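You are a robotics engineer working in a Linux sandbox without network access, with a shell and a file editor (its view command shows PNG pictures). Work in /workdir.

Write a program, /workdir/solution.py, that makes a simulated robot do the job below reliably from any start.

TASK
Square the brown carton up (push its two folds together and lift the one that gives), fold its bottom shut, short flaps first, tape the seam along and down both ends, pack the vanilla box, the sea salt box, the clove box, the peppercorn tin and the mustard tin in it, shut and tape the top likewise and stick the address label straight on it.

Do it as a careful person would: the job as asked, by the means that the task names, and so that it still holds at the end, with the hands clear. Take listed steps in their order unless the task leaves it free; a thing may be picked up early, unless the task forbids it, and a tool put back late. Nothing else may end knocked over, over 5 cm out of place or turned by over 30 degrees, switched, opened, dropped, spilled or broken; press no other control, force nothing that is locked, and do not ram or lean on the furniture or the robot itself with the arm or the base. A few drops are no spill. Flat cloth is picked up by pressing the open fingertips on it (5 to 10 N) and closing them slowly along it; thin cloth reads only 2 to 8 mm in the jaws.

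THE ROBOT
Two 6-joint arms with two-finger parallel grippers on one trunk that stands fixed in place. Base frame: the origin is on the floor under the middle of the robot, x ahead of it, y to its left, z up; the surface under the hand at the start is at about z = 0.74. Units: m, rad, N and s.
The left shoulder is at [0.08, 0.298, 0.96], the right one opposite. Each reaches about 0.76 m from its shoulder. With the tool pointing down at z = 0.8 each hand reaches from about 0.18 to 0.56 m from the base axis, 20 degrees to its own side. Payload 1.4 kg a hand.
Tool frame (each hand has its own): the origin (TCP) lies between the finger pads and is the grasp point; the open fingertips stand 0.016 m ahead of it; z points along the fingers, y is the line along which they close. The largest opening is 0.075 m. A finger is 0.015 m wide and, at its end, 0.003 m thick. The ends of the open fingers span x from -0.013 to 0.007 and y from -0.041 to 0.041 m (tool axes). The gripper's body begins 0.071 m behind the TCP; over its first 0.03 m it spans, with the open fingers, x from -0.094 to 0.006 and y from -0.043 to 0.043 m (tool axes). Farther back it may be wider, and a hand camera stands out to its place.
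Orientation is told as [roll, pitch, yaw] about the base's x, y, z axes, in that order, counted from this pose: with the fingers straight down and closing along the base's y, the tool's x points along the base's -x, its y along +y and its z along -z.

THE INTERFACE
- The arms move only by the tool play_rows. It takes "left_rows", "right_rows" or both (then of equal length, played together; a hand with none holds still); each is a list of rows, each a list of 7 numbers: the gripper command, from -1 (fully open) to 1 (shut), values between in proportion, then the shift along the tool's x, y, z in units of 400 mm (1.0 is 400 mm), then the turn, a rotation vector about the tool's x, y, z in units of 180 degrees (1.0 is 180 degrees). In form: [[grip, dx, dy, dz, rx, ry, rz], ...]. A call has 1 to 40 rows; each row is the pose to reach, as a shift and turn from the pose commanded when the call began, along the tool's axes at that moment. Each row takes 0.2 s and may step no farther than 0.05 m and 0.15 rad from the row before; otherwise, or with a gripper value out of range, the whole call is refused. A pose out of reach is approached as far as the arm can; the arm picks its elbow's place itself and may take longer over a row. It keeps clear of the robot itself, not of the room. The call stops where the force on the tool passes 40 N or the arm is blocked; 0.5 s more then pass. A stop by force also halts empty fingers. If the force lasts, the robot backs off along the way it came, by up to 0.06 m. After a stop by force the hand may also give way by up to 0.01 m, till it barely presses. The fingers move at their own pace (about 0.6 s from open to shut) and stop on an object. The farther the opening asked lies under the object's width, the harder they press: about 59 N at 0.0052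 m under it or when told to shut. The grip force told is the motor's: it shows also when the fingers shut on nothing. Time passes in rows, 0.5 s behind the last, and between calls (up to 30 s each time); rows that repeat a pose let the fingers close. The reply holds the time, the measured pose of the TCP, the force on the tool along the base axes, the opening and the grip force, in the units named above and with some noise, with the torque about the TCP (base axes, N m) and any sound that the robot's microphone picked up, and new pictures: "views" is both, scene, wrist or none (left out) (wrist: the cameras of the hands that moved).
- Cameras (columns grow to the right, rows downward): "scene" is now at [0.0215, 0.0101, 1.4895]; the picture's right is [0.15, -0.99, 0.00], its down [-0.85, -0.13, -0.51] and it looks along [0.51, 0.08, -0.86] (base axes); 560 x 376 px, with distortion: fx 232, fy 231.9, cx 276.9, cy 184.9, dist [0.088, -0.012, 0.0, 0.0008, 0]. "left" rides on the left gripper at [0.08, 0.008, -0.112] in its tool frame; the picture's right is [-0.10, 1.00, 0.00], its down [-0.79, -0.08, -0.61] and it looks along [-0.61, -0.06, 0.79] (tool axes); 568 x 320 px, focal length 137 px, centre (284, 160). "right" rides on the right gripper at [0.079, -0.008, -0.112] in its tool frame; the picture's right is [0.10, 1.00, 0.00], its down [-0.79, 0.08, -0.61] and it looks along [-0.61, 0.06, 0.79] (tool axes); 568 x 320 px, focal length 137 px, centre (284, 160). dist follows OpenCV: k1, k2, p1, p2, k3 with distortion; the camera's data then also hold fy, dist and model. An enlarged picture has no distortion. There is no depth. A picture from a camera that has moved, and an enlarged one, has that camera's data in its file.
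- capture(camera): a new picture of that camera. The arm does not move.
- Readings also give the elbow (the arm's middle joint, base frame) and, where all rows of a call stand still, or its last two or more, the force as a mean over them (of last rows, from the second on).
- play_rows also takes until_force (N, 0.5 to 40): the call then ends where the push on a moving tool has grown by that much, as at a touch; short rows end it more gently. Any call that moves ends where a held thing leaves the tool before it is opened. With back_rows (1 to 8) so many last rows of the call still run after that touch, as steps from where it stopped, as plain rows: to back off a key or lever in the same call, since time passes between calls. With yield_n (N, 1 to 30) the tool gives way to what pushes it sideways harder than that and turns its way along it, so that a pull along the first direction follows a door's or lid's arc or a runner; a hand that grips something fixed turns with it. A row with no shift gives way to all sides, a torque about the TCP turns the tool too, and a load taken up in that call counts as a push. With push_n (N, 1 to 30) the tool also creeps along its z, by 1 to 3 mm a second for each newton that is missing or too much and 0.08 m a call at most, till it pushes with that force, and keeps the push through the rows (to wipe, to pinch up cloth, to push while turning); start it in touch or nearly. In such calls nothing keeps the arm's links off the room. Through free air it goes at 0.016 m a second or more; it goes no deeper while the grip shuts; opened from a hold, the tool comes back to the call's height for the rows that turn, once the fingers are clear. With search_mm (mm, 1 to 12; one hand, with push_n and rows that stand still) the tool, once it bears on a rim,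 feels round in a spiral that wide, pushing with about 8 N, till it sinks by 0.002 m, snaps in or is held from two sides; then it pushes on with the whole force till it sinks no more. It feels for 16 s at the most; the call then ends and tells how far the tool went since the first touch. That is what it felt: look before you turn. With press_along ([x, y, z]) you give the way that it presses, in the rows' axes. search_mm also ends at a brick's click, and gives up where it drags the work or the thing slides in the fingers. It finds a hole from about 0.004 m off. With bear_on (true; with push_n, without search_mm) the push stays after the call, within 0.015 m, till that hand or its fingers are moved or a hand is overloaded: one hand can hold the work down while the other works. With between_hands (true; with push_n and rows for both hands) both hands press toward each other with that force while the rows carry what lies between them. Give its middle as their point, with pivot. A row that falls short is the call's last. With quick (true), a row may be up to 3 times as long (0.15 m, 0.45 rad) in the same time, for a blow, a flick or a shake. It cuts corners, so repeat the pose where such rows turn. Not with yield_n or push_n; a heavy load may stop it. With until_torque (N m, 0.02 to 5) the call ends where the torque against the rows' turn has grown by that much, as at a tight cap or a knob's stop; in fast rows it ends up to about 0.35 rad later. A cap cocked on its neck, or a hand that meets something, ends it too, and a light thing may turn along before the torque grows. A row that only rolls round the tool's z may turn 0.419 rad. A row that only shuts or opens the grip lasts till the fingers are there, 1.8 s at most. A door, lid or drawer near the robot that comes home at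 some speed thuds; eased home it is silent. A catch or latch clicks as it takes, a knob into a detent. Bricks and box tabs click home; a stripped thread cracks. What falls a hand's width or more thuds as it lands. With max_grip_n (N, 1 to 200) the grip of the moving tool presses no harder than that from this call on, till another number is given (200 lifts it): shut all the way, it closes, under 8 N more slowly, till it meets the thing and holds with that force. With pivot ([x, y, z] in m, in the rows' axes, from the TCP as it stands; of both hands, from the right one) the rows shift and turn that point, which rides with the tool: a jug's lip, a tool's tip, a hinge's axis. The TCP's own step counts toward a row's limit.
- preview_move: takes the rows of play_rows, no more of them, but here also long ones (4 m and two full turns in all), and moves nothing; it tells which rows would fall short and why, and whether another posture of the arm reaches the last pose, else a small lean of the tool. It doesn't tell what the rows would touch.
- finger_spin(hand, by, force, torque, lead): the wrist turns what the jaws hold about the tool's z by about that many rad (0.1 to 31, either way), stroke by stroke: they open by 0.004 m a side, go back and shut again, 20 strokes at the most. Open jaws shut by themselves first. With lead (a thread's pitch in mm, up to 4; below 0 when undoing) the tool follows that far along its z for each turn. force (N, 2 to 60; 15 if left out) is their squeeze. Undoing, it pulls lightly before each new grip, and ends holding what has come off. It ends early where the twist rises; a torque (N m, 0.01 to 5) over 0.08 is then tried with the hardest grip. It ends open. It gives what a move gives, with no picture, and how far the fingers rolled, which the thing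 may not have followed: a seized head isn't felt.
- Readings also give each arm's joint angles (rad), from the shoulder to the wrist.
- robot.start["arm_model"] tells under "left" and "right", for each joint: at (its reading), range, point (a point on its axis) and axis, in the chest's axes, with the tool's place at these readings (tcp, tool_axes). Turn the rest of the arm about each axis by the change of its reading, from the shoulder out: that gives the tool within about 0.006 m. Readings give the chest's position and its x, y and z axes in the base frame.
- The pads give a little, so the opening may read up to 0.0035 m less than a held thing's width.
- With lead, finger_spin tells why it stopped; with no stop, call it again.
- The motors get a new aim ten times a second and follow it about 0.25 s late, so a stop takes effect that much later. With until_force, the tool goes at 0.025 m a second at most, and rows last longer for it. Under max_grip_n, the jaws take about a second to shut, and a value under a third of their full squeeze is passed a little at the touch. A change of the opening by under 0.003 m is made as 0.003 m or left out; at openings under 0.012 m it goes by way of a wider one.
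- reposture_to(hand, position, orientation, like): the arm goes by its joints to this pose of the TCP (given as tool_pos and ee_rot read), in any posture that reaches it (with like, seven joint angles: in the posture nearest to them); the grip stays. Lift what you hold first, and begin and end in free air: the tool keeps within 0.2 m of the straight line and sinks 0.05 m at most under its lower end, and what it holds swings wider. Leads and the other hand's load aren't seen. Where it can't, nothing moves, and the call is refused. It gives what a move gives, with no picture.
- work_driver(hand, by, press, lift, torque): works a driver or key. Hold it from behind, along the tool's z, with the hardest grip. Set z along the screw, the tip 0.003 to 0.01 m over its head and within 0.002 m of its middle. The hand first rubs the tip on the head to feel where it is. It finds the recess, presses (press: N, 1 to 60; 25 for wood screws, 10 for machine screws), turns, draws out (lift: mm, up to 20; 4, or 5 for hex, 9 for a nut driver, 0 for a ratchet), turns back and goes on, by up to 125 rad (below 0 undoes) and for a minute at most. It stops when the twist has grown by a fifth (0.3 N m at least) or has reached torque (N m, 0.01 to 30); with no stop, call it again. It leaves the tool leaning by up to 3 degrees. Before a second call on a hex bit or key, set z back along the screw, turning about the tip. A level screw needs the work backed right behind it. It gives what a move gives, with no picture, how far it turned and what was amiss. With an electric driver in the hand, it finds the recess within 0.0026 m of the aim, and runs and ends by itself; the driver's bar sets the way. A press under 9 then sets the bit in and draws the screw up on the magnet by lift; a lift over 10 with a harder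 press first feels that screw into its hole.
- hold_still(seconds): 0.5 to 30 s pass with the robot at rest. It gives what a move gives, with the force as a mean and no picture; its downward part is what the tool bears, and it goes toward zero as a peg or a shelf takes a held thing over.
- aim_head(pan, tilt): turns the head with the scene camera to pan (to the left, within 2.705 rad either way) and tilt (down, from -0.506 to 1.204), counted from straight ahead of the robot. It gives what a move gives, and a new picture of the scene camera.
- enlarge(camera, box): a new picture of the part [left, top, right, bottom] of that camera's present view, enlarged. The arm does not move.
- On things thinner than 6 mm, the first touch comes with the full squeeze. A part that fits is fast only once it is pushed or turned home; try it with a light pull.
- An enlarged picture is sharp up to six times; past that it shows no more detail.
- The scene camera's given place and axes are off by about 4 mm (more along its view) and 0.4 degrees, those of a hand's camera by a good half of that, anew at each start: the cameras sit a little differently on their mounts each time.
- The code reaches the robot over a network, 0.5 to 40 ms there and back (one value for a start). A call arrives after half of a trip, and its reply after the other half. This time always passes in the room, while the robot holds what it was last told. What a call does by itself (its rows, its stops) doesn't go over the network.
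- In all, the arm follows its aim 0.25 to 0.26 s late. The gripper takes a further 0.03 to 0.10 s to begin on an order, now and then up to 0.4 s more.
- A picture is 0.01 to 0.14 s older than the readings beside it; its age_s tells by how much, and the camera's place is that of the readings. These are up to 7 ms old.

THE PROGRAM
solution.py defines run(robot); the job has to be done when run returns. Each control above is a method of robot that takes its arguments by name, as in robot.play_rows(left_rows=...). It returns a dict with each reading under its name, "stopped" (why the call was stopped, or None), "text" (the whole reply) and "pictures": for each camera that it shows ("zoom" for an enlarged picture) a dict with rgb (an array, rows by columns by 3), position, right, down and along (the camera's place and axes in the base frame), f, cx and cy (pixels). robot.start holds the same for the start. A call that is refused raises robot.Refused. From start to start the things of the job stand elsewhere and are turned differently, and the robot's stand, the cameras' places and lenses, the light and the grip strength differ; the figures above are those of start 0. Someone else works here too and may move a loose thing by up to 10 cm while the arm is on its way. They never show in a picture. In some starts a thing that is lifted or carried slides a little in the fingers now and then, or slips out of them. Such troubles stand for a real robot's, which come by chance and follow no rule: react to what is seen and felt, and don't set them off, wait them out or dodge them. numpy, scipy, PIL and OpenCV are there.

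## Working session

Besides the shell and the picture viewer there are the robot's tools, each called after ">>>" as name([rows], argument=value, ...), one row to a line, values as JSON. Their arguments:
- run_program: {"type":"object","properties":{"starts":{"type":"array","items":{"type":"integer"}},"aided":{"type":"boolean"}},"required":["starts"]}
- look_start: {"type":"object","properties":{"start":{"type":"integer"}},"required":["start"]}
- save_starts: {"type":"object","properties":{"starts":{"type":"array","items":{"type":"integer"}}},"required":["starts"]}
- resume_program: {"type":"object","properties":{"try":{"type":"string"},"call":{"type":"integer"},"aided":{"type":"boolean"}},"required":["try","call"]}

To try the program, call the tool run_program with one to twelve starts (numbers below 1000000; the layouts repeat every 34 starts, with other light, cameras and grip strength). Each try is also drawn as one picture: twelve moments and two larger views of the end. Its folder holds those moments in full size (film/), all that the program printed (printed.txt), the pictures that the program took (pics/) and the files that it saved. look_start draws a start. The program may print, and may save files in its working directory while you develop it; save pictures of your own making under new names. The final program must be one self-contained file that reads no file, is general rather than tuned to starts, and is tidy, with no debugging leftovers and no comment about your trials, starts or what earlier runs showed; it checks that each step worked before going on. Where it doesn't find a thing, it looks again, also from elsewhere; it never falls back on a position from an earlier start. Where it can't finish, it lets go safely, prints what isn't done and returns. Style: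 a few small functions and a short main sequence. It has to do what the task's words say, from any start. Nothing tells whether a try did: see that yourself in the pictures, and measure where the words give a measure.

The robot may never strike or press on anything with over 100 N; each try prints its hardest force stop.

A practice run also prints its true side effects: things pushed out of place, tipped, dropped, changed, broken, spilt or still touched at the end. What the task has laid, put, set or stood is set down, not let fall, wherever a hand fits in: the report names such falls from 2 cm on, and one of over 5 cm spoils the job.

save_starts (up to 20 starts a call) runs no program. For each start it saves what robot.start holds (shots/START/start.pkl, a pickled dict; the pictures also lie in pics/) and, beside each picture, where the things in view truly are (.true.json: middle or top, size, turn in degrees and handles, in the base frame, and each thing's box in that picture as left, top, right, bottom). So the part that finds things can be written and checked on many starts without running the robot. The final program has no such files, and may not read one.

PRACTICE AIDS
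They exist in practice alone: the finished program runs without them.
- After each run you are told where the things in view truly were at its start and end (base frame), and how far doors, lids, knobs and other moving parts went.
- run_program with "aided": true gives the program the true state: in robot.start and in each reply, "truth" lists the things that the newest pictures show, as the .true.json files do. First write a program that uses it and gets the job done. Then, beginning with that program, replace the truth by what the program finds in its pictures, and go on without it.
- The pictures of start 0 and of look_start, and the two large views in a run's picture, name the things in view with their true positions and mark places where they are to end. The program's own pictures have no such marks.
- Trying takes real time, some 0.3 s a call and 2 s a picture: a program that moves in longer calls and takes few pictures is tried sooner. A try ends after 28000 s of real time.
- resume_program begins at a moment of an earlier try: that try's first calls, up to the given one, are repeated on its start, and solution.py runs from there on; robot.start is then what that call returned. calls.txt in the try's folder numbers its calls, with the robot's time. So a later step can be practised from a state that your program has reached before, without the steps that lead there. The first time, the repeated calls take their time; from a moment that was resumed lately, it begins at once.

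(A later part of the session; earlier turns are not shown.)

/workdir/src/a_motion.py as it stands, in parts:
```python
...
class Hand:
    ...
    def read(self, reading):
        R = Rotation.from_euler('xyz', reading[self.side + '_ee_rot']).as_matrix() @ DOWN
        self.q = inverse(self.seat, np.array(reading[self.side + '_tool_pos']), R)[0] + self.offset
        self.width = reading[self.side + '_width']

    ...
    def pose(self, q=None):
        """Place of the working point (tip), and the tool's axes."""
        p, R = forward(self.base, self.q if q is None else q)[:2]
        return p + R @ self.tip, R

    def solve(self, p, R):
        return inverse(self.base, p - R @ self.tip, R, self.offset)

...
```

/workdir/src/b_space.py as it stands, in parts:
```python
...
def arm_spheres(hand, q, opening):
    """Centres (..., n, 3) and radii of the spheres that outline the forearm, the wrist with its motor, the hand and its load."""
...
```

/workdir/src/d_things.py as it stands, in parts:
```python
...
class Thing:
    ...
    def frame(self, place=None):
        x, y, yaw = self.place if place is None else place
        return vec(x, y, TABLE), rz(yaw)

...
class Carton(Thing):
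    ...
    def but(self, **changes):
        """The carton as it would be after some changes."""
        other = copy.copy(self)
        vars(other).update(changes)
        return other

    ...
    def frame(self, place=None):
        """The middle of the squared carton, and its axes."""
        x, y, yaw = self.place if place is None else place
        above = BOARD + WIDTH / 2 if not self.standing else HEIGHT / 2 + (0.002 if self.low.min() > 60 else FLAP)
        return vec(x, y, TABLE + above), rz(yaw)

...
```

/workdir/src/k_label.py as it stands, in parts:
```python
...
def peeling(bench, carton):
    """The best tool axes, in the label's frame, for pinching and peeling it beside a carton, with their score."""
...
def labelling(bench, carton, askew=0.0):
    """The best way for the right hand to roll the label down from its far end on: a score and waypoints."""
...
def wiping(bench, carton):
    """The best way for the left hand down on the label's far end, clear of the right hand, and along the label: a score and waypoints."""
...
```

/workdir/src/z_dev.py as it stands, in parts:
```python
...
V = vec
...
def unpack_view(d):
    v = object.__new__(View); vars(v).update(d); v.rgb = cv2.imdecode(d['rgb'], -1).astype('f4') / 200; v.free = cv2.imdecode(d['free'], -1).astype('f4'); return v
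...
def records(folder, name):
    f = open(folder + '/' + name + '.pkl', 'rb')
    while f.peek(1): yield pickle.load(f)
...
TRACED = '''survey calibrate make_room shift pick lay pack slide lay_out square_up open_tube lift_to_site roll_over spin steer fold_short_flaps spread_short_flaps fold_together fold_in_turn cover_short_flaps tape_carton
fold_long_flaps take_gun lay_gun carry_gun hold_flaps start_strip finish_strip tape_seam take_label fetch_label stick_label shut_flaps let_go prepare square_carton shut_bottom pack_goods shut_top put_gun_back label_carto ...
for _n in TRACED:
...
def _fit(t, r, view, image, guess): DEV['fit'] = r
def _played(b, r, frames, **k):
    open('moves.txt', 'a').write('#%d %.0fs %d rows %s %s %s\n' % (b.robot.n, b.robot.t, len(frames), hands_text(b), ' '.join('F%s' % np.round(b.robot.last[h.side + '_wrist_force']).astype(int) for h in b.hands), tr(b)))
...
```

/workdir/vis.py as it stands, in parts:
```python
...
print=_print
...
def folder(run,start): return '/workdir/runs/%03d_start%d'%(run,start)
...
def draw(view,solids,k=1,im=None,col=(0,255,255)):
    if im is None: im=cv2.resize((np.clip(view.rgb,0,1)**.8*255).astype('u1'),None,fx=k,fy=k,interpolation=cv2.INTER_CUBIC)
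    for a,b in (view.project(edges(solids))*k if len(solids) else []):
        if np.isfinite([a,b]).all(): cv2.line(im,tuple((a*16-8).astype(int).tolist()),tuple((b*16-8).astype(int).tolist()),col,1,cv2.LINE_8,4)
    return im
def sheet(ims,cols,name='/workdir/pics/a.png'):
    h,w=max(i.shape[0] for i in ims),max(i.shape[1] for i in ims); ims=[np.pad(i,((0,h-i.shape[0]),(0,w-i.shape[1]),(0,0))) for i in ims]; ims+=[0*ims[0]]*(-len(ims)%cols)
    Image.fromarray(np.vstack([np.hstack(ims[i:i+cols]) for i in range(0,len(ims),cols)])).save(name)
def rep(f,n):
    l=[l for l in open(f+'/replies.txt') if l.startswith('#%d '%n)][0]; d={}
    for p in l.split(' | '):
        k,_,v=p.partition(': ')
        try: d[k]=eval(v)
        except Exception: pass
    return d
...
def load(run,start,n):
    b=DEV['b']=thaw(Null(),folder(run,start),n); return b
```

```bash
cd /workdir && cp -r src old/src_058
sed -i 's/def _played(b, r, frames, \*\*k):/def _played(b, r, frames, *a, **k):/' src/z_dev.py
cat mv.sh top.sh tape.sh; for s in 97 73 71 72 81; do echo == $s; tail -8 runs/058_start$s/moves.txt | cut -c1-150; done; ls runs/058_start*/far_* | wc -l
```

```text
#!/bin/bash
# mv.sh run start from to
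awk -v a=$3 -v b=$4 '{k=substr($1,2)+0; if(k>=a&&k<=b)print}' runs/$1_start$2/moves.txt | sed 's/up.z //; s/sh9[0-9.]* //; s/TRUE/T/; s/ rows//; s/  */ /g; s/\[ /[/g; s/ \]/]/g; s/0\././g' | if [ "$5" = top ]; then sed 's/bot [^ ]* //'; else sed 's/top [^ ]*//'; fi
#!/bin/bash
# top.sh run start [k]: moves of the k-th fold_in_turn
n=$(grep "^ *#[0-9]* [0-9]*s fold_in_turn" runs/$1_start$2/log.txt | sed -n "${3:-1}p" | sed 's/ *#\([0-9]*\) .*/\1/'); m=$(grep "end fold_in_turn" runs/$1_start$2/log.txt | sed -n "${3:-1}p" | sed 's/ *#\([0-9]*\) .*/\1/')
./mv.sh $1 $2 $((n+4)) $m top | sed 's/ w[0-9]*//g; s/[LR]\[[^]]*\] //g; s/ [0-9]*s [0-9]* / /; s/tilt0 //'
#!/bin/bash
# tape.sh run start k
n=$(grep "^ *#[0-9]* [0-9]*s start_strip" runs/$1_start$2/log.txt | sed -n "${3:-1}p" | sed 's/ *#\([0-9]*\) .*/\1/'); m=$(grep "end finish_strip" runs/$1_start$2/log.txt | sed 's/ *#\([0-9]*\) .*/\1/' | awk -v n=$n '$1>n' | head -1)
( ./mv.sh $1 $2 $((n+8)) $m | sed 's/ w[0-9]*//g; s/L\[[^]]*\] //g; s/ [0-9]*s [0-9]* / /; s/tilt0 //; s/bot.*//'; grep "heard" runs/$1_start$2/log.txt | sed 's/^ *//' | awk -v a=$n -v b=$m '{k=substr($1,2)+0; if(k>=a&&k<=b)print $1,"~",$4,$5,$6}' ) | sort -s -k1,1 | awk '{if($2=="~"){printf "   << %s %s %s",$3,$4,$5} else printf "\n%s",$0}'; echo
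== 97
#559 1315s 2 rows L[0.323 0.311 1.043] e[3 1 3] w20 R[ 0.487 -0.036  0.931] e[ 0 -1 -2] w0 F[ 1 -1  1] F[-5 -8  0] TRUE[ 0.497 -0.006  0.792] y57.3 up
#561 1319s 19 rows L[0.322 0.311 1.042] e[2 1 2] w20 R[ 0.449 -0.011  0.853] e[ 1 -1  2] w0 F[1 0 0] F[ 0 -2  2] TRUE[ 0.497 -0.006  0.792] y57.3 up+z
#562 1323s 15 rows L[ 0.517 -0.059  0.885] e[ 0 -4 -1] w0 R[ 0.449 -0.012  0.852] e[ 1 -2  1] w0 F[-10   3   0] F[0 0 1] TRUE[ 0.497 -0.006  0.792] y5
#563 1324s 2 rows L[ 0.515 -0.055  0.883] e[-2 -1 -3] w0 R[ 0.449 -0.012  0.852] e[ 1 -2  1] w0 F[ 0 -1  0] F[0 0 2] TRUE[ 0.497 -0.006  0.792] y57.5 
#564 1326s 7 rows L[ 0.516 -0.053  0.845] e[-1  1 -4] w0 R[ 0.449 -0.012  0.852] e[ 1 -2  1] w0 F[-7  1  9] F[-1  0  2] TRUE[ 0.497 -0.006  0.792] y57
#566 1328s 3 rows L[ 0.521 -0.043  0.85 ] e[-2  2 -3] w0 R[ 0.459 -0.023  0.851] e[ 1 -3 -9] w20 F[-1  0 -1] F[ 0  1 -1] TRUE[ 0.497 -0.006  0.792] y5
#567 1332s 14 rows L[0.319 0.311 1.042] e[-1  1  2] w0 R[ 0.459 -0.023  0.852] e[ 1 -3 -9] w20 F[2 0 4] F[ 1  4 -1] TRUE[ 0.497 -0.006  0.792] y57.5 u
#568 1335s 14 rows L[0.318 0.311 1.04 ] e[-2  1  0] w0 R[ 0.323 -0.313  1.043] e[ 3 -3  3] w20 F[ 1 -1  2] F[1 0 2] TRUE[ 0.484 -0.039  0.792] y67.2 u
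== 73
#562 1371s 2 rows L[0.321 0.311 1.042] e[1 1 2] w20 R[ 0.472 -0.036  0.932] e[ 0  0 -1] w0 F[1 0 0] F[-1 -3  1] TRUE[ 0.474 -0.007  0.792] y58.2 up+z 
#564 1375s 18 rows L[0.321 0.311 1.042] e[1 1 2] w20 R[ 0.432 -0.012  0.857] e[ 0 -1  6] w0 F[0 0 1] F[-2 -3  2] TRUE[ 0.474 -0.007  0.792] y58.4 up+z
#565 1379s 15 rows L[ 0.503 -0.057  0.89 ] e[ 1 -4  4] w0 R[ 0.432 -0.012  0.857] e[ 0 -1  6] w0 F[ 7 -2  1] F[-2 -3  3] TRUE[ 0.474 -0.007  0.792] y5
#566 1380s 2 rows L[ 0.499 -0.054  0.88 ] e[-2  0 -6] w0 R[ 0.432 -0.012  0.857] e[ 0 -1  6] w0 F[11 -3  1] F[-1 -3  2] TRUE[ 0.474 -0.007  0.792] y58
#567 1382s 7 rows L[ 0.5   -0.053  0.848] e[-1  1 -1] w0 R[ 0.432 -0.012  0.857] e[ 0 -1  6] w0 F[ 3 -1 10] F[-1 -2  2] TRUE[ 0.474 -0.007  0.792] y58
#569 1384s 3 rows L[ 0.505 -0.04   0.852] e[-3  4 -4] w0 R[ 0.445 -0.021  0.864] e[ 2  0 -2] w20 F[-2  1  0] F[ 1  4 -1] TRUE[ 0.474 -0.007  0.792] y5
#570 1388s 16 rows L[0.318 0.31  1.031] e[-2  0 -9] w0 R[ 0.446 -0.021  0.864] e[ 3  0 -2] w20 F[ 0 -1  2] F[ 0  5 -1] TRUE[ 0.474 -0.007  0.792] y58.
#571 1392s 14 rows L[0.318 0.31  1.031] e[-2  0 -9] w0 R[ 0.321 -0.314  1.035] e[ 1 -4 -5] w20 F[ 0 -1  2] F[0 1 1] TRUE[ 0.474 -0.028  0.792] y65.4 u
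== 71
#588 1436s 2 rows L[0.321 0.31  1.039] e[ 1  0 -1] w21 R[ 0.495 -0.016  0.931] e[ 0 -1 -1] w0 F[1 0 0] F[3 6 0] TRUE[0.504 0.013 0.792] y59.9 up+z til
#590 1440s 18 rows L[0.321 0.31  1.039] e[ 1  0 -1] w21 R[0.457 0.006 0.859] e[ 3 -3  8] w0 F[1 0 0] F[0 3 2] TRUE[0.504 0.013 0.792] y59.9 up+z tilt0
#591 1444s 15 rows L[ 0.523 -0.036  0.883] e[-2 -3 -3] w0 R[0.456 0.006 0.858] e[ 2 -2  7] w0 F[-8  3  0] F[-1  0  2] TRUE[0.504 0.013 0.792] y59.8 up
#592 1445s 2 rows L[ 0.525 -0.032  0.882] e[ 0  1 -4] w0 R[0.456 0.006 0.858] e[ 2 -2  7] w0 F[ 8 -3  1] F[-1 -2  2] TRUE[0.504 0.013 0.792] y59.8 up+
#593 1447s 7 rows L[ 0.524 -0.034  0.85 ] e[-1 -2  1] w0 R[0.456 0.006 0.858] e[ 2 -2  7] w0 F[ 6 -1 10] F[0 0 2] TRUE[0.504 0.013 0.792] y59.9 up+z t
#595 1450s 3 rows L[ 0.534 -0.025  0.862] e[1 1 4] w0 R[0.444 0.006 0.864] e[ 2 -4 -6] w20 F[ 2 -1  0] F[ 0  1 -1] TRUE[0.504 0.013 0.792] y59.9 up+z 
#596 1454s 15 rows L[0.319 0.309 1.039] e[-1 -1 -1] w0 R[0.445 0.006 0.864] e[ 2 -4 -6] w20 F[ 2 -1  4] F[ 2  2 -2] TRUE[0.504 0.013 0.792] y60.0 up+z
#597 1457s 14 rows L[0.319 0.309 1.04 ] e[-1 -1  0] w0 R[ 0.319 -0.312  1.039] e[-1 -2 -1] w20 F[ 1 -1  0] F[1 1 1] TRUE[0.505 0.013 0.792] y60.0 up+z
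== 72
#492 1238s 2 rows L[0.319 0.311 1.044] e[-1  1  4] w20 R[ 0.491 -0.034  0.933] e[0 1 0] w0 F[2 0 0] F[1 1 1] TRUE[ 0.5   -0.007  0.792] y59.5 up+z til
#494 1242s 18 rows L[0.319 0.311 1.044] e[-1  1  4] w20 R[ 0.452 -0.014  0.857] e[ 1 -3  6] w0 F[1 0 0] F[-3 -4  2] TRUE[ 0.5   -0.007  0.792] y59.7 u
#495 1246s 15 rows L[ 0.518 -0.056  0.886] e[-3 -3  0] w0 R[ 0.451 -0.012  0.857] e[ 0 -2  6] w0 F[-9  3 -1] F[0 3 1] TRUE[ 0.5   -0.007  0.792] y59.5
#496 1247s 2 rows L[ 0.521 -0.052  0.882] e[ 0  0 -4] w0 R[ 0.451 -0.013  0.856] e[ 0 -2  5] w0 F[10 -4  0] F[-1  1  2] TRUE[ 0.5   -0.008  0.792] y59
#497 1248s 7 rows L[ 0.522 -0.051  0.848] e[ 1  2 -1] w0 R[ 0.451 -0.013  0.856] e[ 1 -2  5] w0 F[ 5 -1 11] F[0 0 1] TRUE[ 0.5   -0.007  0.792] y59.6 
#499 1251s 3 rows L[ 0.53  -0.04   0.853] e[ 0  3 -2] w0 R[ 0.466 -0.029  0.863] e[ 4 -5 -1] w20 F[-10   2   0] F[ 1  0 -1] TRUE[ 0.5   -0.007  0.792]
#500 1256s 18 rows L[0.318 0.31  1.039] e[-2  0 -1] w0 R[ 0.466 -0.029  0.864] e[ 4 -5 -1] w20 F[0 0 0] F[ 2  2 -1] TRUE[ 0.5   -0.007  0.792] y59.7 u
#501 1259s 14 rows L[0.318 0.309 1.038] e[-2 -1 -2] w0 R[ 0.323 -0.316  1.041] e[ 3 -6  1] w20 F[ 0 -1  1] F[2 1 2] TRUE[ 0.502 -0.011  0.792] y60.9 u
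== 81
#655 1528s 2 rows L[0.25  0.449 1.1  ] e[ 0 -1  0] w20 R[ 0.553 -0.326  0.809] e[ 0  1 -1] w40 F[ 0  0 -1] F[-2  0 -1] TRUE[0.51  0.001 0.792] y61.2 u
#656 1530s 8 rows L[0.25  0.449 1.1  ] e[ 0 -1  0] w20 R[ 0.556 -0.326  0.824] e[ 3  1 13] w0 F[ 1 -1 -1] F[-7  0  5] TRUE[0.51  0.001 0.792] y61.2 up
#657 1534s 15 rows L[0.25  0.449 1.1  ] e[ 0 -1  0] w20 R[ 0.491 -0.321  0.919] e[-2  2 -2] w0 F[ 1  0 -1] F[ 0  0 -3] TRUE[0.51  0.001 0.792] y61.2 u
#658 1537s 14 rows L[0.25  0.449 1.101] e[ 0 -1  1] w20 R[ 0.493 -0.029  0.934] e[-3  3  1] w0 F[ 0  0 -1] F[-3 -7 -1] TRUE[0.51  0.001 0.792] y61.4 u
#659 1538s 2 rows L[0.25  0.449 1.101] e[ 0 -1  1] w20 R[ 0.497 -0.032  0.933] e[1 0 1] w0 F[ 2  0 -2] F[-1  1  0] TRUE[0.51  0.001 0.792] y61.4 up+z 
#661 1542s 18 rows L[0.25  0.449 1.101] e[ 0 -1  1] w20 R[ 0.458 -0.009  0.856] e[3 0 5] w0 F[0 0 0] F[0 0 3] TRUE[0.51  0.001 0.792] y61.5 up+z tilt0
#663 1548s 21 rows L[ 0.525 -0.055  0.889] e[-1 -5  3] w0 R[ 0.458 -0.009  0.857] e[3 0 6] w0 F[2 0 1] F[0 0 1] TRUE[0.51  0.001 0.792] y61.5 up+z til
#664 1549s 2 rows L[ 0.526 -0.048  0.885] e[-1  1 -1] w0 R[ 0.458 -0.009  0.856] e[3 0 5] w0 F[-1  0  1] F[0 0 1] TRUE[0.51  0.001 0.792] y61.5 up+z t
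19
```

```bash
cd /workdir && cat > far.py <<'E'
import sys,glob,cv2,numpy as np
ims=[]
for f in sorted(glob.glob('runs/%s_start*/far_*.png'%sys.argv[1])):
    im=cv2.resize(cv2.imread(f),(330,186),interpolation=cv2.INTER_AREA); cv2.putText(im,f[14:-4],(3,14),0,.5,(0,255,255)); ims.append(im)
ims+=[0*ims[0]]*(-len(ims)%5)
cv2.imwrite('pics/a.png',np.vstack([np.hstack(ims[i:i+5]) for i in range(0,len(ims),5)]))
E
python far.py 058
```

```text
(no output)
```

View /workdir/pics/a.png

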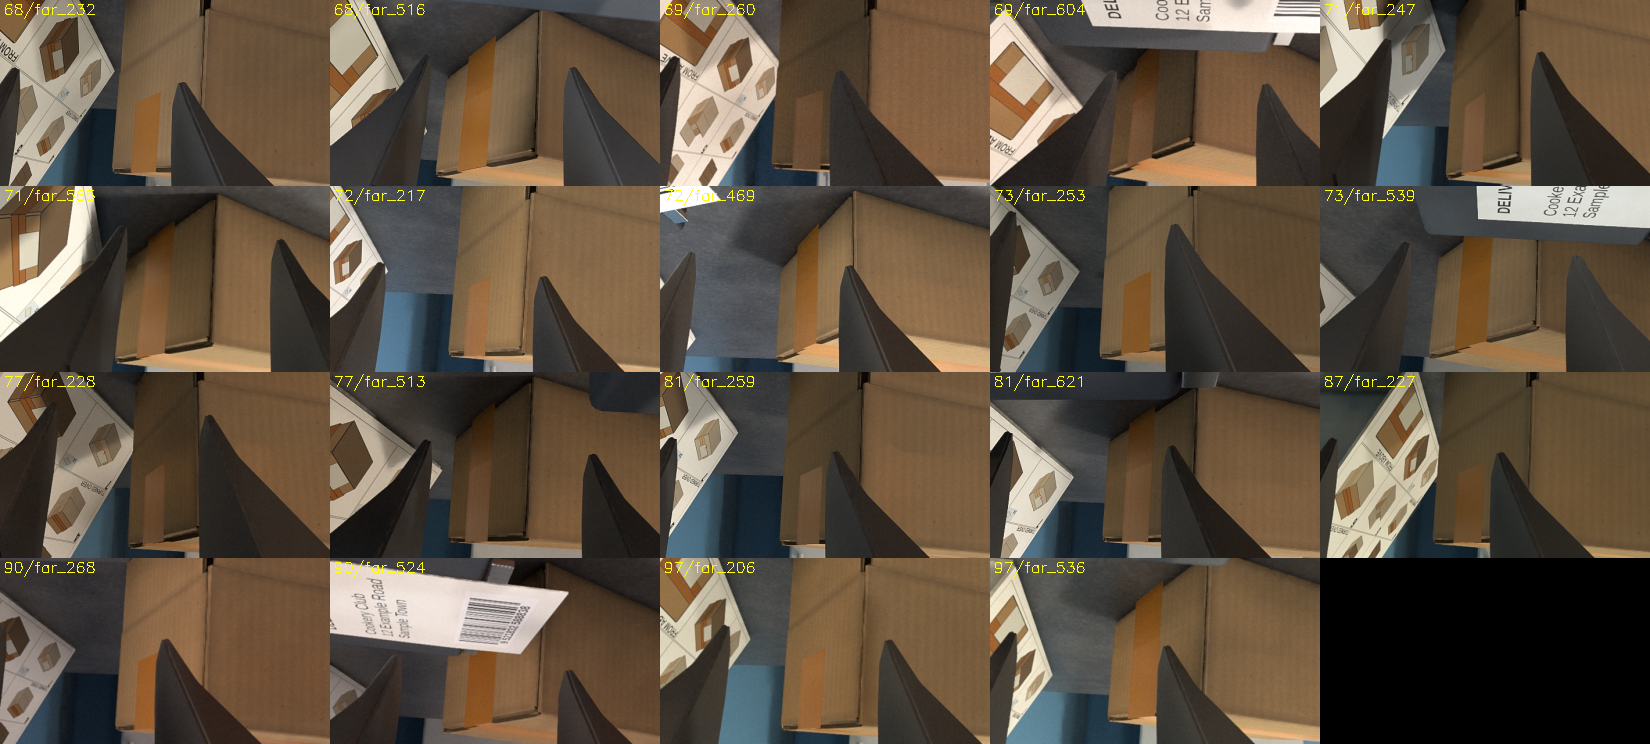

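```bash
cd /workdir && cat > t5.py <<'E'
from vis import *
def gap(b,ql,qr,ol,orr):
    (c1,r1),(c2,r2)=arm_spheres(b.left,ql,ol),arm_spheres(b.right,qr,orr); d=np.linalg.norm(c1[:,None]-c2[None],axis=-1)-r1[:,None]-r2
    i,j=np.unravel_index(d.argmin(),d.shape); return '%.0f (%d/%d,%d/%d) %s %s'%(d.min()*1e3,i,len(r1),j,len(r2),c1[i],c2[j])
for st,ns in ((97,(564,565)),(73,(567,568)),(71,(593,594)),(72,(497,498)),(81,(664,665,666)),(90,()),(77,()),(69,())):
    f=folder(58,st); n0=[n for n,name,_ in records(f,'states') if name=='stick_label'][-1]; b=load(58,st,n0); b.right.load=np.zeros((0,4))
    for n in ns or (n0+4,n0+5):
        try: r=rep(f,n); [h.read(r) for h in b.hands]
        except Exception as e: continue
        print(st,n,b.carton.place,gap(b,b.left.q,b.right.q,b.left.width,b.right.width))
    print('    leans',[np.degrees(np.arccos(-h.pose()[1][2,2])).round() for h in b.hands],[np.degrees(np.arctan2(h.pose()[1][1,2],h.pose()[1][0,2])).round() for h in b.hands])
E
python t5.py; grep -h "REACH" runs/058_start{97,81}/log.txt | head -3; grep -h "^#565" runs/058_start97/replies.txt | cut -c1-500
```

```text
97 564 [ 0.493 -0.007 57.026] 7 (1/124,6/124) [0.335 0.177 1.07 ] [0.319 0.112 1.007]
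97 565 [ 0.493 -0.007 57.026] 7 (2/124,6/124) [0.373 0.16  1.064] [0.321 0.112 1.007]
    leans [np.float64(62.0), np.float64(65.0)] [np.float64(-103.0), np.float64(-33.0)]
73 567 [ 0.477 -0.007 58.576] 7 (2/124,6/124) [0.35  0.155 1.081] [0.318 0.118 1.004]
73 568 [ 0.477 -0.007 58.576] 10 (2/124,6/124) [0.35  0.155 1.081] [0.318 0.115 1.002]
    leans [np.float64(56.0), np.float64(67.0)] [np.float64(-101.0), np.float64(-33.0)]
71 593 [ 0.5    0.013 59.73 ] 27 (2/124,6/124) [0.374 0.17  1.078] [0.32  0.106 1.005]
71 594 [ 0.5    0.013 59.73 ] 17 (1/124,6/124) [0.336 0.186 1.084] [0.304 0.124 1.011]
    leans [np.float64(58.0), np.float64(66.0)] [np.float64(-101.0), np.float64(-28.0)]
72 497 [ 0.496 -0.007 59.211] 17 (2/124,6/124) [0.37  0.156 1.073] [0.324 0.099 1.004]
72 498 [ 0.496 -0.007 59.211] 17 (2/124,6/124) [0.37  0.156 1.073] [0.327 0.097 1.004]
    leans [np.float64(56.0), np.float64(66.0)] [np.float64(-101.0), np.float64(-31.0)]
81 664 [ 0.501 -0.004 60.262] 18 (2/124,6/124) [0.366 0.175 1.069] [0.332 0.103 1.005]
81 665 [ 0.501 -0.004 60.262] 12 (2/124,6/124) [0.366 0.175 1.058] [0.332 0.103 1.005]
81 666 [ 0.501 -0.004 60.262] 11 (2/124,6/124) [0.367 0.175 1.056] [0.332 0.102 1.005]
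    leans [np.float64(71.0), np.float64(66.0)] [np.float64(-100.0), np.float64(-31.0)]
90 561 [ 0.449  0.008 61.953] 44 (1/124,6/124) [0.313 0.176 1.081] [0.258 0.088 1.005]
90 562 [ 0.449  0.008 61.953] 88 (0/124,6/124) [0.276 0.194 1.085] [0.185 0.051 1.051]
    leans [np.float64(56.0), np.float64(66.0)] [np.float64(-108.0), np.float64(-22.0)]
77 547 [ 0.487  0.013 65.161] 40 (2/124,6/124) [0.366 0.172 1.079] [0.303 0.095 1.006]
77 548 [ 0.487  0.013 65.161] 86 (1/124,15/124) [0.328 0.188 1.084] [0.26  0.1   0.999]
    leans [np.float64(56.0), np.float64(65.0)] [np.float64(-100.0), np.float64(-25.0)]
69 632 [ 0.484 -0.014 60.877] 32 (2/124,6/124) [0.371 0.158 1.067] [0.307 0.084 1.004]
69 633 [ 0.484 -0.014 60.877] 81 (0/124,6/124) [0.295 0.192 1.08 ] [0.233 0.044 1.047]
    leans [np.float64(62.0), np.float64(66.0)] [np.float64(-104.0), np.float64(-28.0)]
  #565 1327s REACH right hand out of reach, approached as far as the arm can: row 2 (row 2: the arm would meet the other arm; short by 0.00
  #665 1550s REACH left hand out of reach, approached as far as the arm can: row 7 (row 7: the arm would meet the other arm; short by 0.023
 #666 1551s REACH left hand out of reach, approached as far as the arm can: row 1 (row 1: the arm would meet the other arm; short by 0.008
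#565 play_rows clock: 1327.3 | left_tool_pos: [0.5157, -0.0379, 0.861] | left_ee_rot: [-0.129, -1.089, -1.641] | left_wrist_force: [-4.2, 0.9, 9.1] | left_torque: [-0.1, -0.01, 0.02] | left_width: 0.0 | left_finger_force: 42.5 | left_joint angles: [0.415, 1.094, 0.0, 0.859, 0.822, 0.513, -1.089] | left_elbow: [0.293, 0.197, 1.081] | right_tool_pos: [0.4448, -0.011, 0.87] | right_ee_rot: [-1.133, 0.112, 1.014] | right_wrist_force: [-0.2, 1.6, 0.2] | right_torque: [-0.05, 0.07, -0.02] | right_widt
```

```bash
cd /workdir && sed -n '/^def fixtures/,/^def /p;/^def spin/,$p' src/h_carton.py; cat > t5.py <<'E'
from vis import *
def gap(b,ql,qr):
    (c1,r1),(c2,r2)=arm_spheres(b.left,ql,0),arm_spheres(b.right,qr,.02); return (np.linalg.norm(c1[:,None]-c2[None],axis=-1)-r1[:,None]-r2).min()
for st in (97,90):
    f=folder(58,st); n0=[n for n,name,_ in records(f,'states') if name=='label_carton'][-1]; b=load(58,st,n0); print(b.carton.place,b.label.place)
    for yaw in (60,70,80,90):
      for x in (.45,.49,.52):
        out=[]
        for y in (-.06,-.03,0,.03):
            c=b.carton.but(place=V(x,y,yaw)); p=peeling(b,c)[0]; s1,arc=labelling(b,c); s2,w=wiping(b,c)
            ql=b.left.solve(w[1]['p'],w[1]['R'])[0]; g=[gap(b,ql,b.right.solve(arc[-1]['p']+d*c.frame()[1]@Y,arc[-1]['R'])[0])*1e3 for d in (0,.03)]
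            out.append('%4.1f %4.1f %4.1f g%3.0f,%3.0f'%(p,s1,s2,*g))
        print(yaw,x,' | '.join(out))
E
python t5.py
```

```text
def fixtures(bench):
    """What has to stay where it is, as obstacles."""
    return bench.boxes(bench.carton, *bench.items)


def choose_site(bench):
def spin(bench, goal, sides):
    """Turn the standing carton on the table between fingertips, at its ends or at its long sides, where the open right hand keeps it in line."""
    carton, routes = bench.carton, {}
    start, above = carton.place, 0.02 if carton.low.min() < 60 else 0.03
    for hand in bench.hands:
        hand.tip, points, lining = FINGERTIP, [], sides and hand is bench.right
        for t, gap in [(0, 0.025), *[(t, 0) for t in np.linspace(0, 1, 7)], (1, 0.025)]:
            place = start + t * (goal - start)
            (middle, F), yaw = carton.frame(place), place[2]
            out = hand.sign * F @ (X if sides else Y)
            if hand is bench.left:
                axes = attitude(-92 if sides else 0.9 * yaw - 90, 58)
            else:
                axes = attitude(yaw, 58) if sides else attitude(80 + 0.14 * yaw, 62, 0.35 * yaw)
            points.append(way(middle + out * ((WIDTH if sides else LENGTH) / 2 + BOARD + gap) + above * Z, axes, push=-(5 + 2 * sides) * out, opening=OPEN * lining))
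        routes[hand] = suited(hand, points, OPEN * lining, bench.boxes(carton), [0] if lining else range(-20, 21, 10), range(-18, 13, 6))
    bench.approach({hand: route[0] for hand, route in routes.items()})
    bench.move({hand: [way(route[1]['p']), dict(route[1], rows=3)] for hand, route in routes.items()}, 0.05)
    bench.move({hand: route[2:-1] for hand, route in routes.items()}, 0.08)
    carton.place = goal + vec(0, 0, (start - goal)[2] * (0 if sides else 0.2))
    bench.move({hand: [way(push=np.zeros(3)), way(route[-1]['p'])] for hand, route in routes.items()}, 0.05)


def steer(bench, goal):
    """Bring the standing carton to a place, and see it there."""
    for _ in range(6):
        now = bench.see_carton().place
        if (np.abs(now - goal) < vec(0.018, 0.018, 6)).all():
            return bench.carton
        sides = now[2] > (33 if goal[2] > 45 else 50)
        yaw = max(goal[2], 38) if sides else min(1.15 * goal[2] - 0.15 * now[2], 52)
        part = np.clip((yaw - now[2]) / (goal[2] - now[2]), 0, 1) if abs(goal[2] - now[2]) > 15 else 1
        spin(bench, vec(*(now + part * (goal - now))[:2], yaw), sides)
    raise Failed('the carton does not turn into place')
[ 0.494 -0.007 57.026] [  0.562  -0.307 -10.363]
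60 0.45  3.1  3.5  2.9 g 44, 40 |  3.1  3.5  3.2 g 30, 25 |  3.1  3.5  3.2 g 26, 24 |  3.1  3.4  3.2 g 24, 24
60 0.49  3.1  3.5  2.4 g 41, 35 |  3.1  3.5  2.6 g 32, 21 |  3.1  3.5  2.6 g 21, 12 |  3.1  2.6  2.8 g  7,  2
60 0.52  3.1  3.5  1.6 g 28, 33 |  3.1  3.5  1.8 g 28, 20 |  3.1  3.5  2.1 g 17,  7 |  3.1 -99.0  2.1 g  8,  2
70 0.45  3.1  3.5  3.4 g 66, 88 |  3.1  3.5  3.4 g 66, 90 |  3.1  3.5  3.5 g 69, 69 |  3.1  3.5  3.5 g 67, 60
70 0.49  3.1  3.5  2.9 g 57, 72 |  3.1  3.5  3.2 g 63, 72 |  3.1  3.5  3.2 g 63, 69 |  3.1  3.5  3.2 g 63, 61
70 0.52  3.1  3.5  2.6 g 56, 60 |  3.1  3.5  2.6 g 51, 55 |  3.1  3.5  2.8 g 53, 57 |  3.1  3.5  2.8 g 53, 59
80 0.45  3.1  3.5  3.5 g 69, 98 |  3.1  3.5  3.5 g 69, 98 |  3.1  3.5  3.5 g 69, 98 |  3.1  3.5  3.5 g 69, 98
80 0.49  3.1  3.5  3.3 g 67, 93 |  3.1  3.5  3.4 g 66, 92 |  3.1  3.5  3.4 g 66, 92 |  3.1  3.5  3.5 g 69, 89
80 0.52  3.1  3.5  3.2 g 63, 86 |  3.1  3.5  3.2 g 63, 86 |  3.1  3.5  3.3 g 67, 83 |  3.1  3.5  3.3 g 67, 80
90 0.45  3.1  3.5  3.5 g 69, 98 |  3.1  3.5  3.5 g 69, 98 |  3.1  3.5  3.5 g 69, 98 |  3.1  3.5  3.5 g 69, 98
90 0.49  3.1  3.5  3.5 g 69, 98 |  3.1  3.5  3.5 g 69, 98 |  3.1  3.5  3.5 g 69, 98 |  3.1  3.5  3.5 g 69, 98
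90 0.52  3.1  3.5  3.4 g 66, 92 |  3.1  3.5  3.4 g 66, 92 |  3.1  3.5  3.5 g 69, 98 |  3.1  3.5  3.5 g 69, 98
[ 0.465  0.009 62.283] [ 0.595 -0.178 -5.283]
60 0.45 -0.8  3.5  2.8 g 34, 28 | -0.8  3.5  2.9 g 25, 20 |  1.1  3.5  2.9 g 24, 22 |  2.8  3.5  2.9 g 24, 26
60 0.49 -0.8  3.5  2.1 g 33, 24 | -0.3  3.5  2.1 g 23, 17 |  2.5  3.5  2.4 g 11,  5 |  3.1  3.5  2.4 g  7,  2
60 0.52 -0.8  3.5  0.9 g 22, 22 |  1.6  3.5  1.6 g 20,  9 |  2.9  3.5  1.6 g 11,  1 |  3.1  2.7  1.7 g -3, -8
70 0.45 -0.8  3.5  3.2 g 63, 86 | -0.8  3.5  3.3 g 67, 78 |  1.6  3.5  3.4 g 66, 64 |  3.1  3.5  3.4 g 59, 56
70 0.49 -0.8  3.5  2.8 g 56, 65 |  0.1  3.5  2.9 g 56, 63 |  2.6  3.5  2.9 g 57, 61 |  3.1  3.5  3.0 g 54, 48
70 0.52 -0.8  3.5  2.1 g 47, 54 |  1.4  3.5  2.4 g 46, 51 |  2.8  3.5  2.6 g 43, 46 |  3.1  3.5  2.6 g 42, 48
80 0.45 -0.8  3.5  3.5 g 69, 98 | -0.8  3.5  3.5 g 69, 98 |  2.0  3.5  3.5 g 69, 98 |  3.1  3.5  3.5 g 69, 98
80 0.49 -0.8  3.5  3.2 g 63, 86 | -0.2  3.5  3.3 g 67, 93 |  2.5  3.5  3.4 g 66, 90 |  3.1  3.5  3.4 g 66, 87
80 0.52 -0.8  3.5  2.9 g 63, 85 |  1.0  3.5  2.9 g 63, 85 |  2.8  3.5  3.2 g 63, 83 |  3.1  3.5  3.2 g 63, 79
90 0.45 -0.8  3.5  3.5 g 69, 98 | -0.8  3.5  3.5 g 69, 98 |  2.1  3.5  3.5 g 69, 98 |  3.1  3.5  3.5 g 69, 98
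90 0.49 -0.8  3.5  3.4 g 66, 92 | -0.8  3.5  3.5 g 69, 98 |  2.1  3.5  3.5 g 69, 98 |  3.1  3.5  3.5 g 69, 98
90 0.52 -0.8  3.5  3.3 g 67, 93 | -0.8  3.5  3.3 g 67, 93 |  2.1  3.5  3.4 g 66, 92 |  3.1  3.5  3.4 g 66, 92
```

```bash
cd /workdir && for s in 68 81 90 69; do grep -A14 " label_carton" runs/058_start$s/log.txt | grep -v "end \|carton \[" | cut -c1-210 | grep -i "label" | head -9; grep "find_label" runs/058_start$s/log.txt | tail -3 | cut -c1-200; done; cat > t5.py <<'E'
from vis import *
ims=[]
for st,a,z in ((68,530,541),(81,635,646),(90,545,570)):
    for n,kind,pv,fr in records(folder(58,st),'views'):
        if a<=n<=z:
            v=unpack_view(pv); im=draw(v,[]); cv2.putText(im,'%d %d %s'%(st,n,kind),(3,14),0,.5,(0,255,255)); ims.append(cv2.resize(im,(420,int(420*im.shape[0]/im.shape[1]))))
sheet(ims,4)
E
python t5.py
```

```text
#528 1325s label_carton
 #530 1328s fetch_label address label .
  #530 1328s take_label address label 0
   #533 1334s find_label (array([ 7.23 , -0.408, -7.937]), array([-0.   ,  0.   ,  0.144]), array([ 0.551, -0.276,  0.807])) ([0.55, -0.275, 0.815], -90.0, 0)
  #540 1347s find_label None ([0.517, -0.042, 0.904], -117.0, 38)
  #540 1347s FAILED fetch_label the hand did not get the label
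 #540 1347s Trying again: the hand did not get the label
 #553 1368s Trying again: cannot find the address label
 #595 1436s FAILED label_carton cannot find the address label
   #533 1334s find_label (array([ 7.23 , -0.408, -7.937]), array([-0.   ,  0.   ,  0.144]), array([ 0.551, -0.276,  0.807])) ([0.55, -0.275, 0.815], -90.0, 0)
  #540 1347s find_label None ([0.517, -0.042, 0.904], -117.0, 38)
#633 1488s label_carton
 #635 1492s fetch_label address label .
  #635 1492s take_label address label 0
   #638 1497s find_label (array([ 3.96 , -1.959, -3.732]), array([ 0.   , -0.   ,  0.472]), array([ 0.591, -0.331,  0.811])) ([0.6, -0.325, 0.815], -90.0, 0)
  #645 1511s find_label None ([0.604, -0.326, 0.815], -93.0, 0)
  #645 1511s FAILED fetch_label the hand did not get the label
 #645 1511s Trying again: the hand did not get the label
 #665 1550s FAILED label_carton a hand is out of reach
#665 1550s Stopped: a hand is out of reach. Not done: sticking the label on.
  #645 1511s find_label None ([0.604, -0.326, 0.815], -93.0, 0)
   #653 1525s find_label (array([ 5.431,  1.371, -3.658]), array([-0.   ,  0.   ,  0.218]), array([ 0.597, -0.33 ,  0.811])) ([0.604, -0.326, 0.815], -93.0, 0)
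  #660 1538s find_label (array([-0.585,  0.571,  0.022]), array([-0.103, 12.217,  0.966]), array([ 0.53 , -0.049,  0.905])) ([0.535, -0.047, 0.905], -118.0, 39)
#536 1344s label_carton
 #547 1367s fetch_label address label .
  #547 1367s take_label address label 0
   #550 1371s find_label (array([ 3.547,  2.682, -6.355]), array([-0.   ,  0.   ,  0.324]), array([ 0.599, -0.176,  0.809])) ([0.598, -0.181, 0.815], -95.0, 0)
  #557 1384s find_label (array([0.184, 0.929, 0.306]), array([ 0.531, 10.24 , -5.923]), array([ 0.478, -0.041,  0.906])) ([0.48, -0.045, 0.904], -123.0, 38)
 #557 1384s stick_label .
   #550 1371s find_label (array([ 3.547,  2.682, -6.355]), array([-0.   ,  0.   ,  0.324]), array([ 0.599, -0.176,  0.809])) ([0.598, -0.181, 0.815], -95.0, 0)
  #557 1384s find_label (array([0.184, 0.929, 0.306]), array([ 0.531, 10.24 , -5.923]), array([ 0.478, -0.041,  0.906])) ([0.48, -0.045, 0.904], -123.0, 38)
  #568 1411s find_label (array([10.336, -4.91 , -1.046]), array([ 0.   ,  0.   , -0.951]), array([ 0.445, -0.024,  0.845])) ([0.448, -0.025, 0.846], -118.0, 0)
#616 1501s label_carton
 #618 1505s fetch_label address label .
  #618 1505s take_label address label 0
   #621 1510s find_label (array([-0.725, -0.739, -2.888]), array([-0.   , -0.   , -0.188]), array([ 0.54 , -0.257,  0.812])) ([0.55, -0.255, 0.815], -85.0, 0)
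  #628 1523s find_label (array([-1.015, -0.323, -0.431]), array([ 0.098, 12.268, -0.915]), array([ 0.514, -0.06 ,  0.904])) ([0.522, -0.058, 0.902], -119.0, 38)
 #628 1523s stick_label .
  #639 1550s find_label (array([14.194, -3.263, -1.209]), array([-0.   ,  0.001,  0.522]), array([ 0.481, -0.046,  0.845])) ([0.489, -0.042, 0.845], -119.0, 0)
   #621 1510s find_label (array([-0.725, -0.739, -2.888]), array([-0.   , -0.   , -0.188]), array([ 0.54 , -0.257,  0.812])) ([0.55, -0.255, 0.815], -85.0, 0)
  #628 1523s find_label (array([-1.015, -0.323, -0.431]), array([ 0.098, 12.268, -0.915]), array([ 0.514, -0.06 ,  0.904])) ([0.522, -0.058, 0.902], -119.0, 38)
  #639 1550s find_label (array([14.194, -3.263, -1.209]), array([-0.   ,  0.001,  0.522]), array([ 0.481, -0.046,  0.845])) ([0.489, -0.042, 0.845], -119.0, 0)
```

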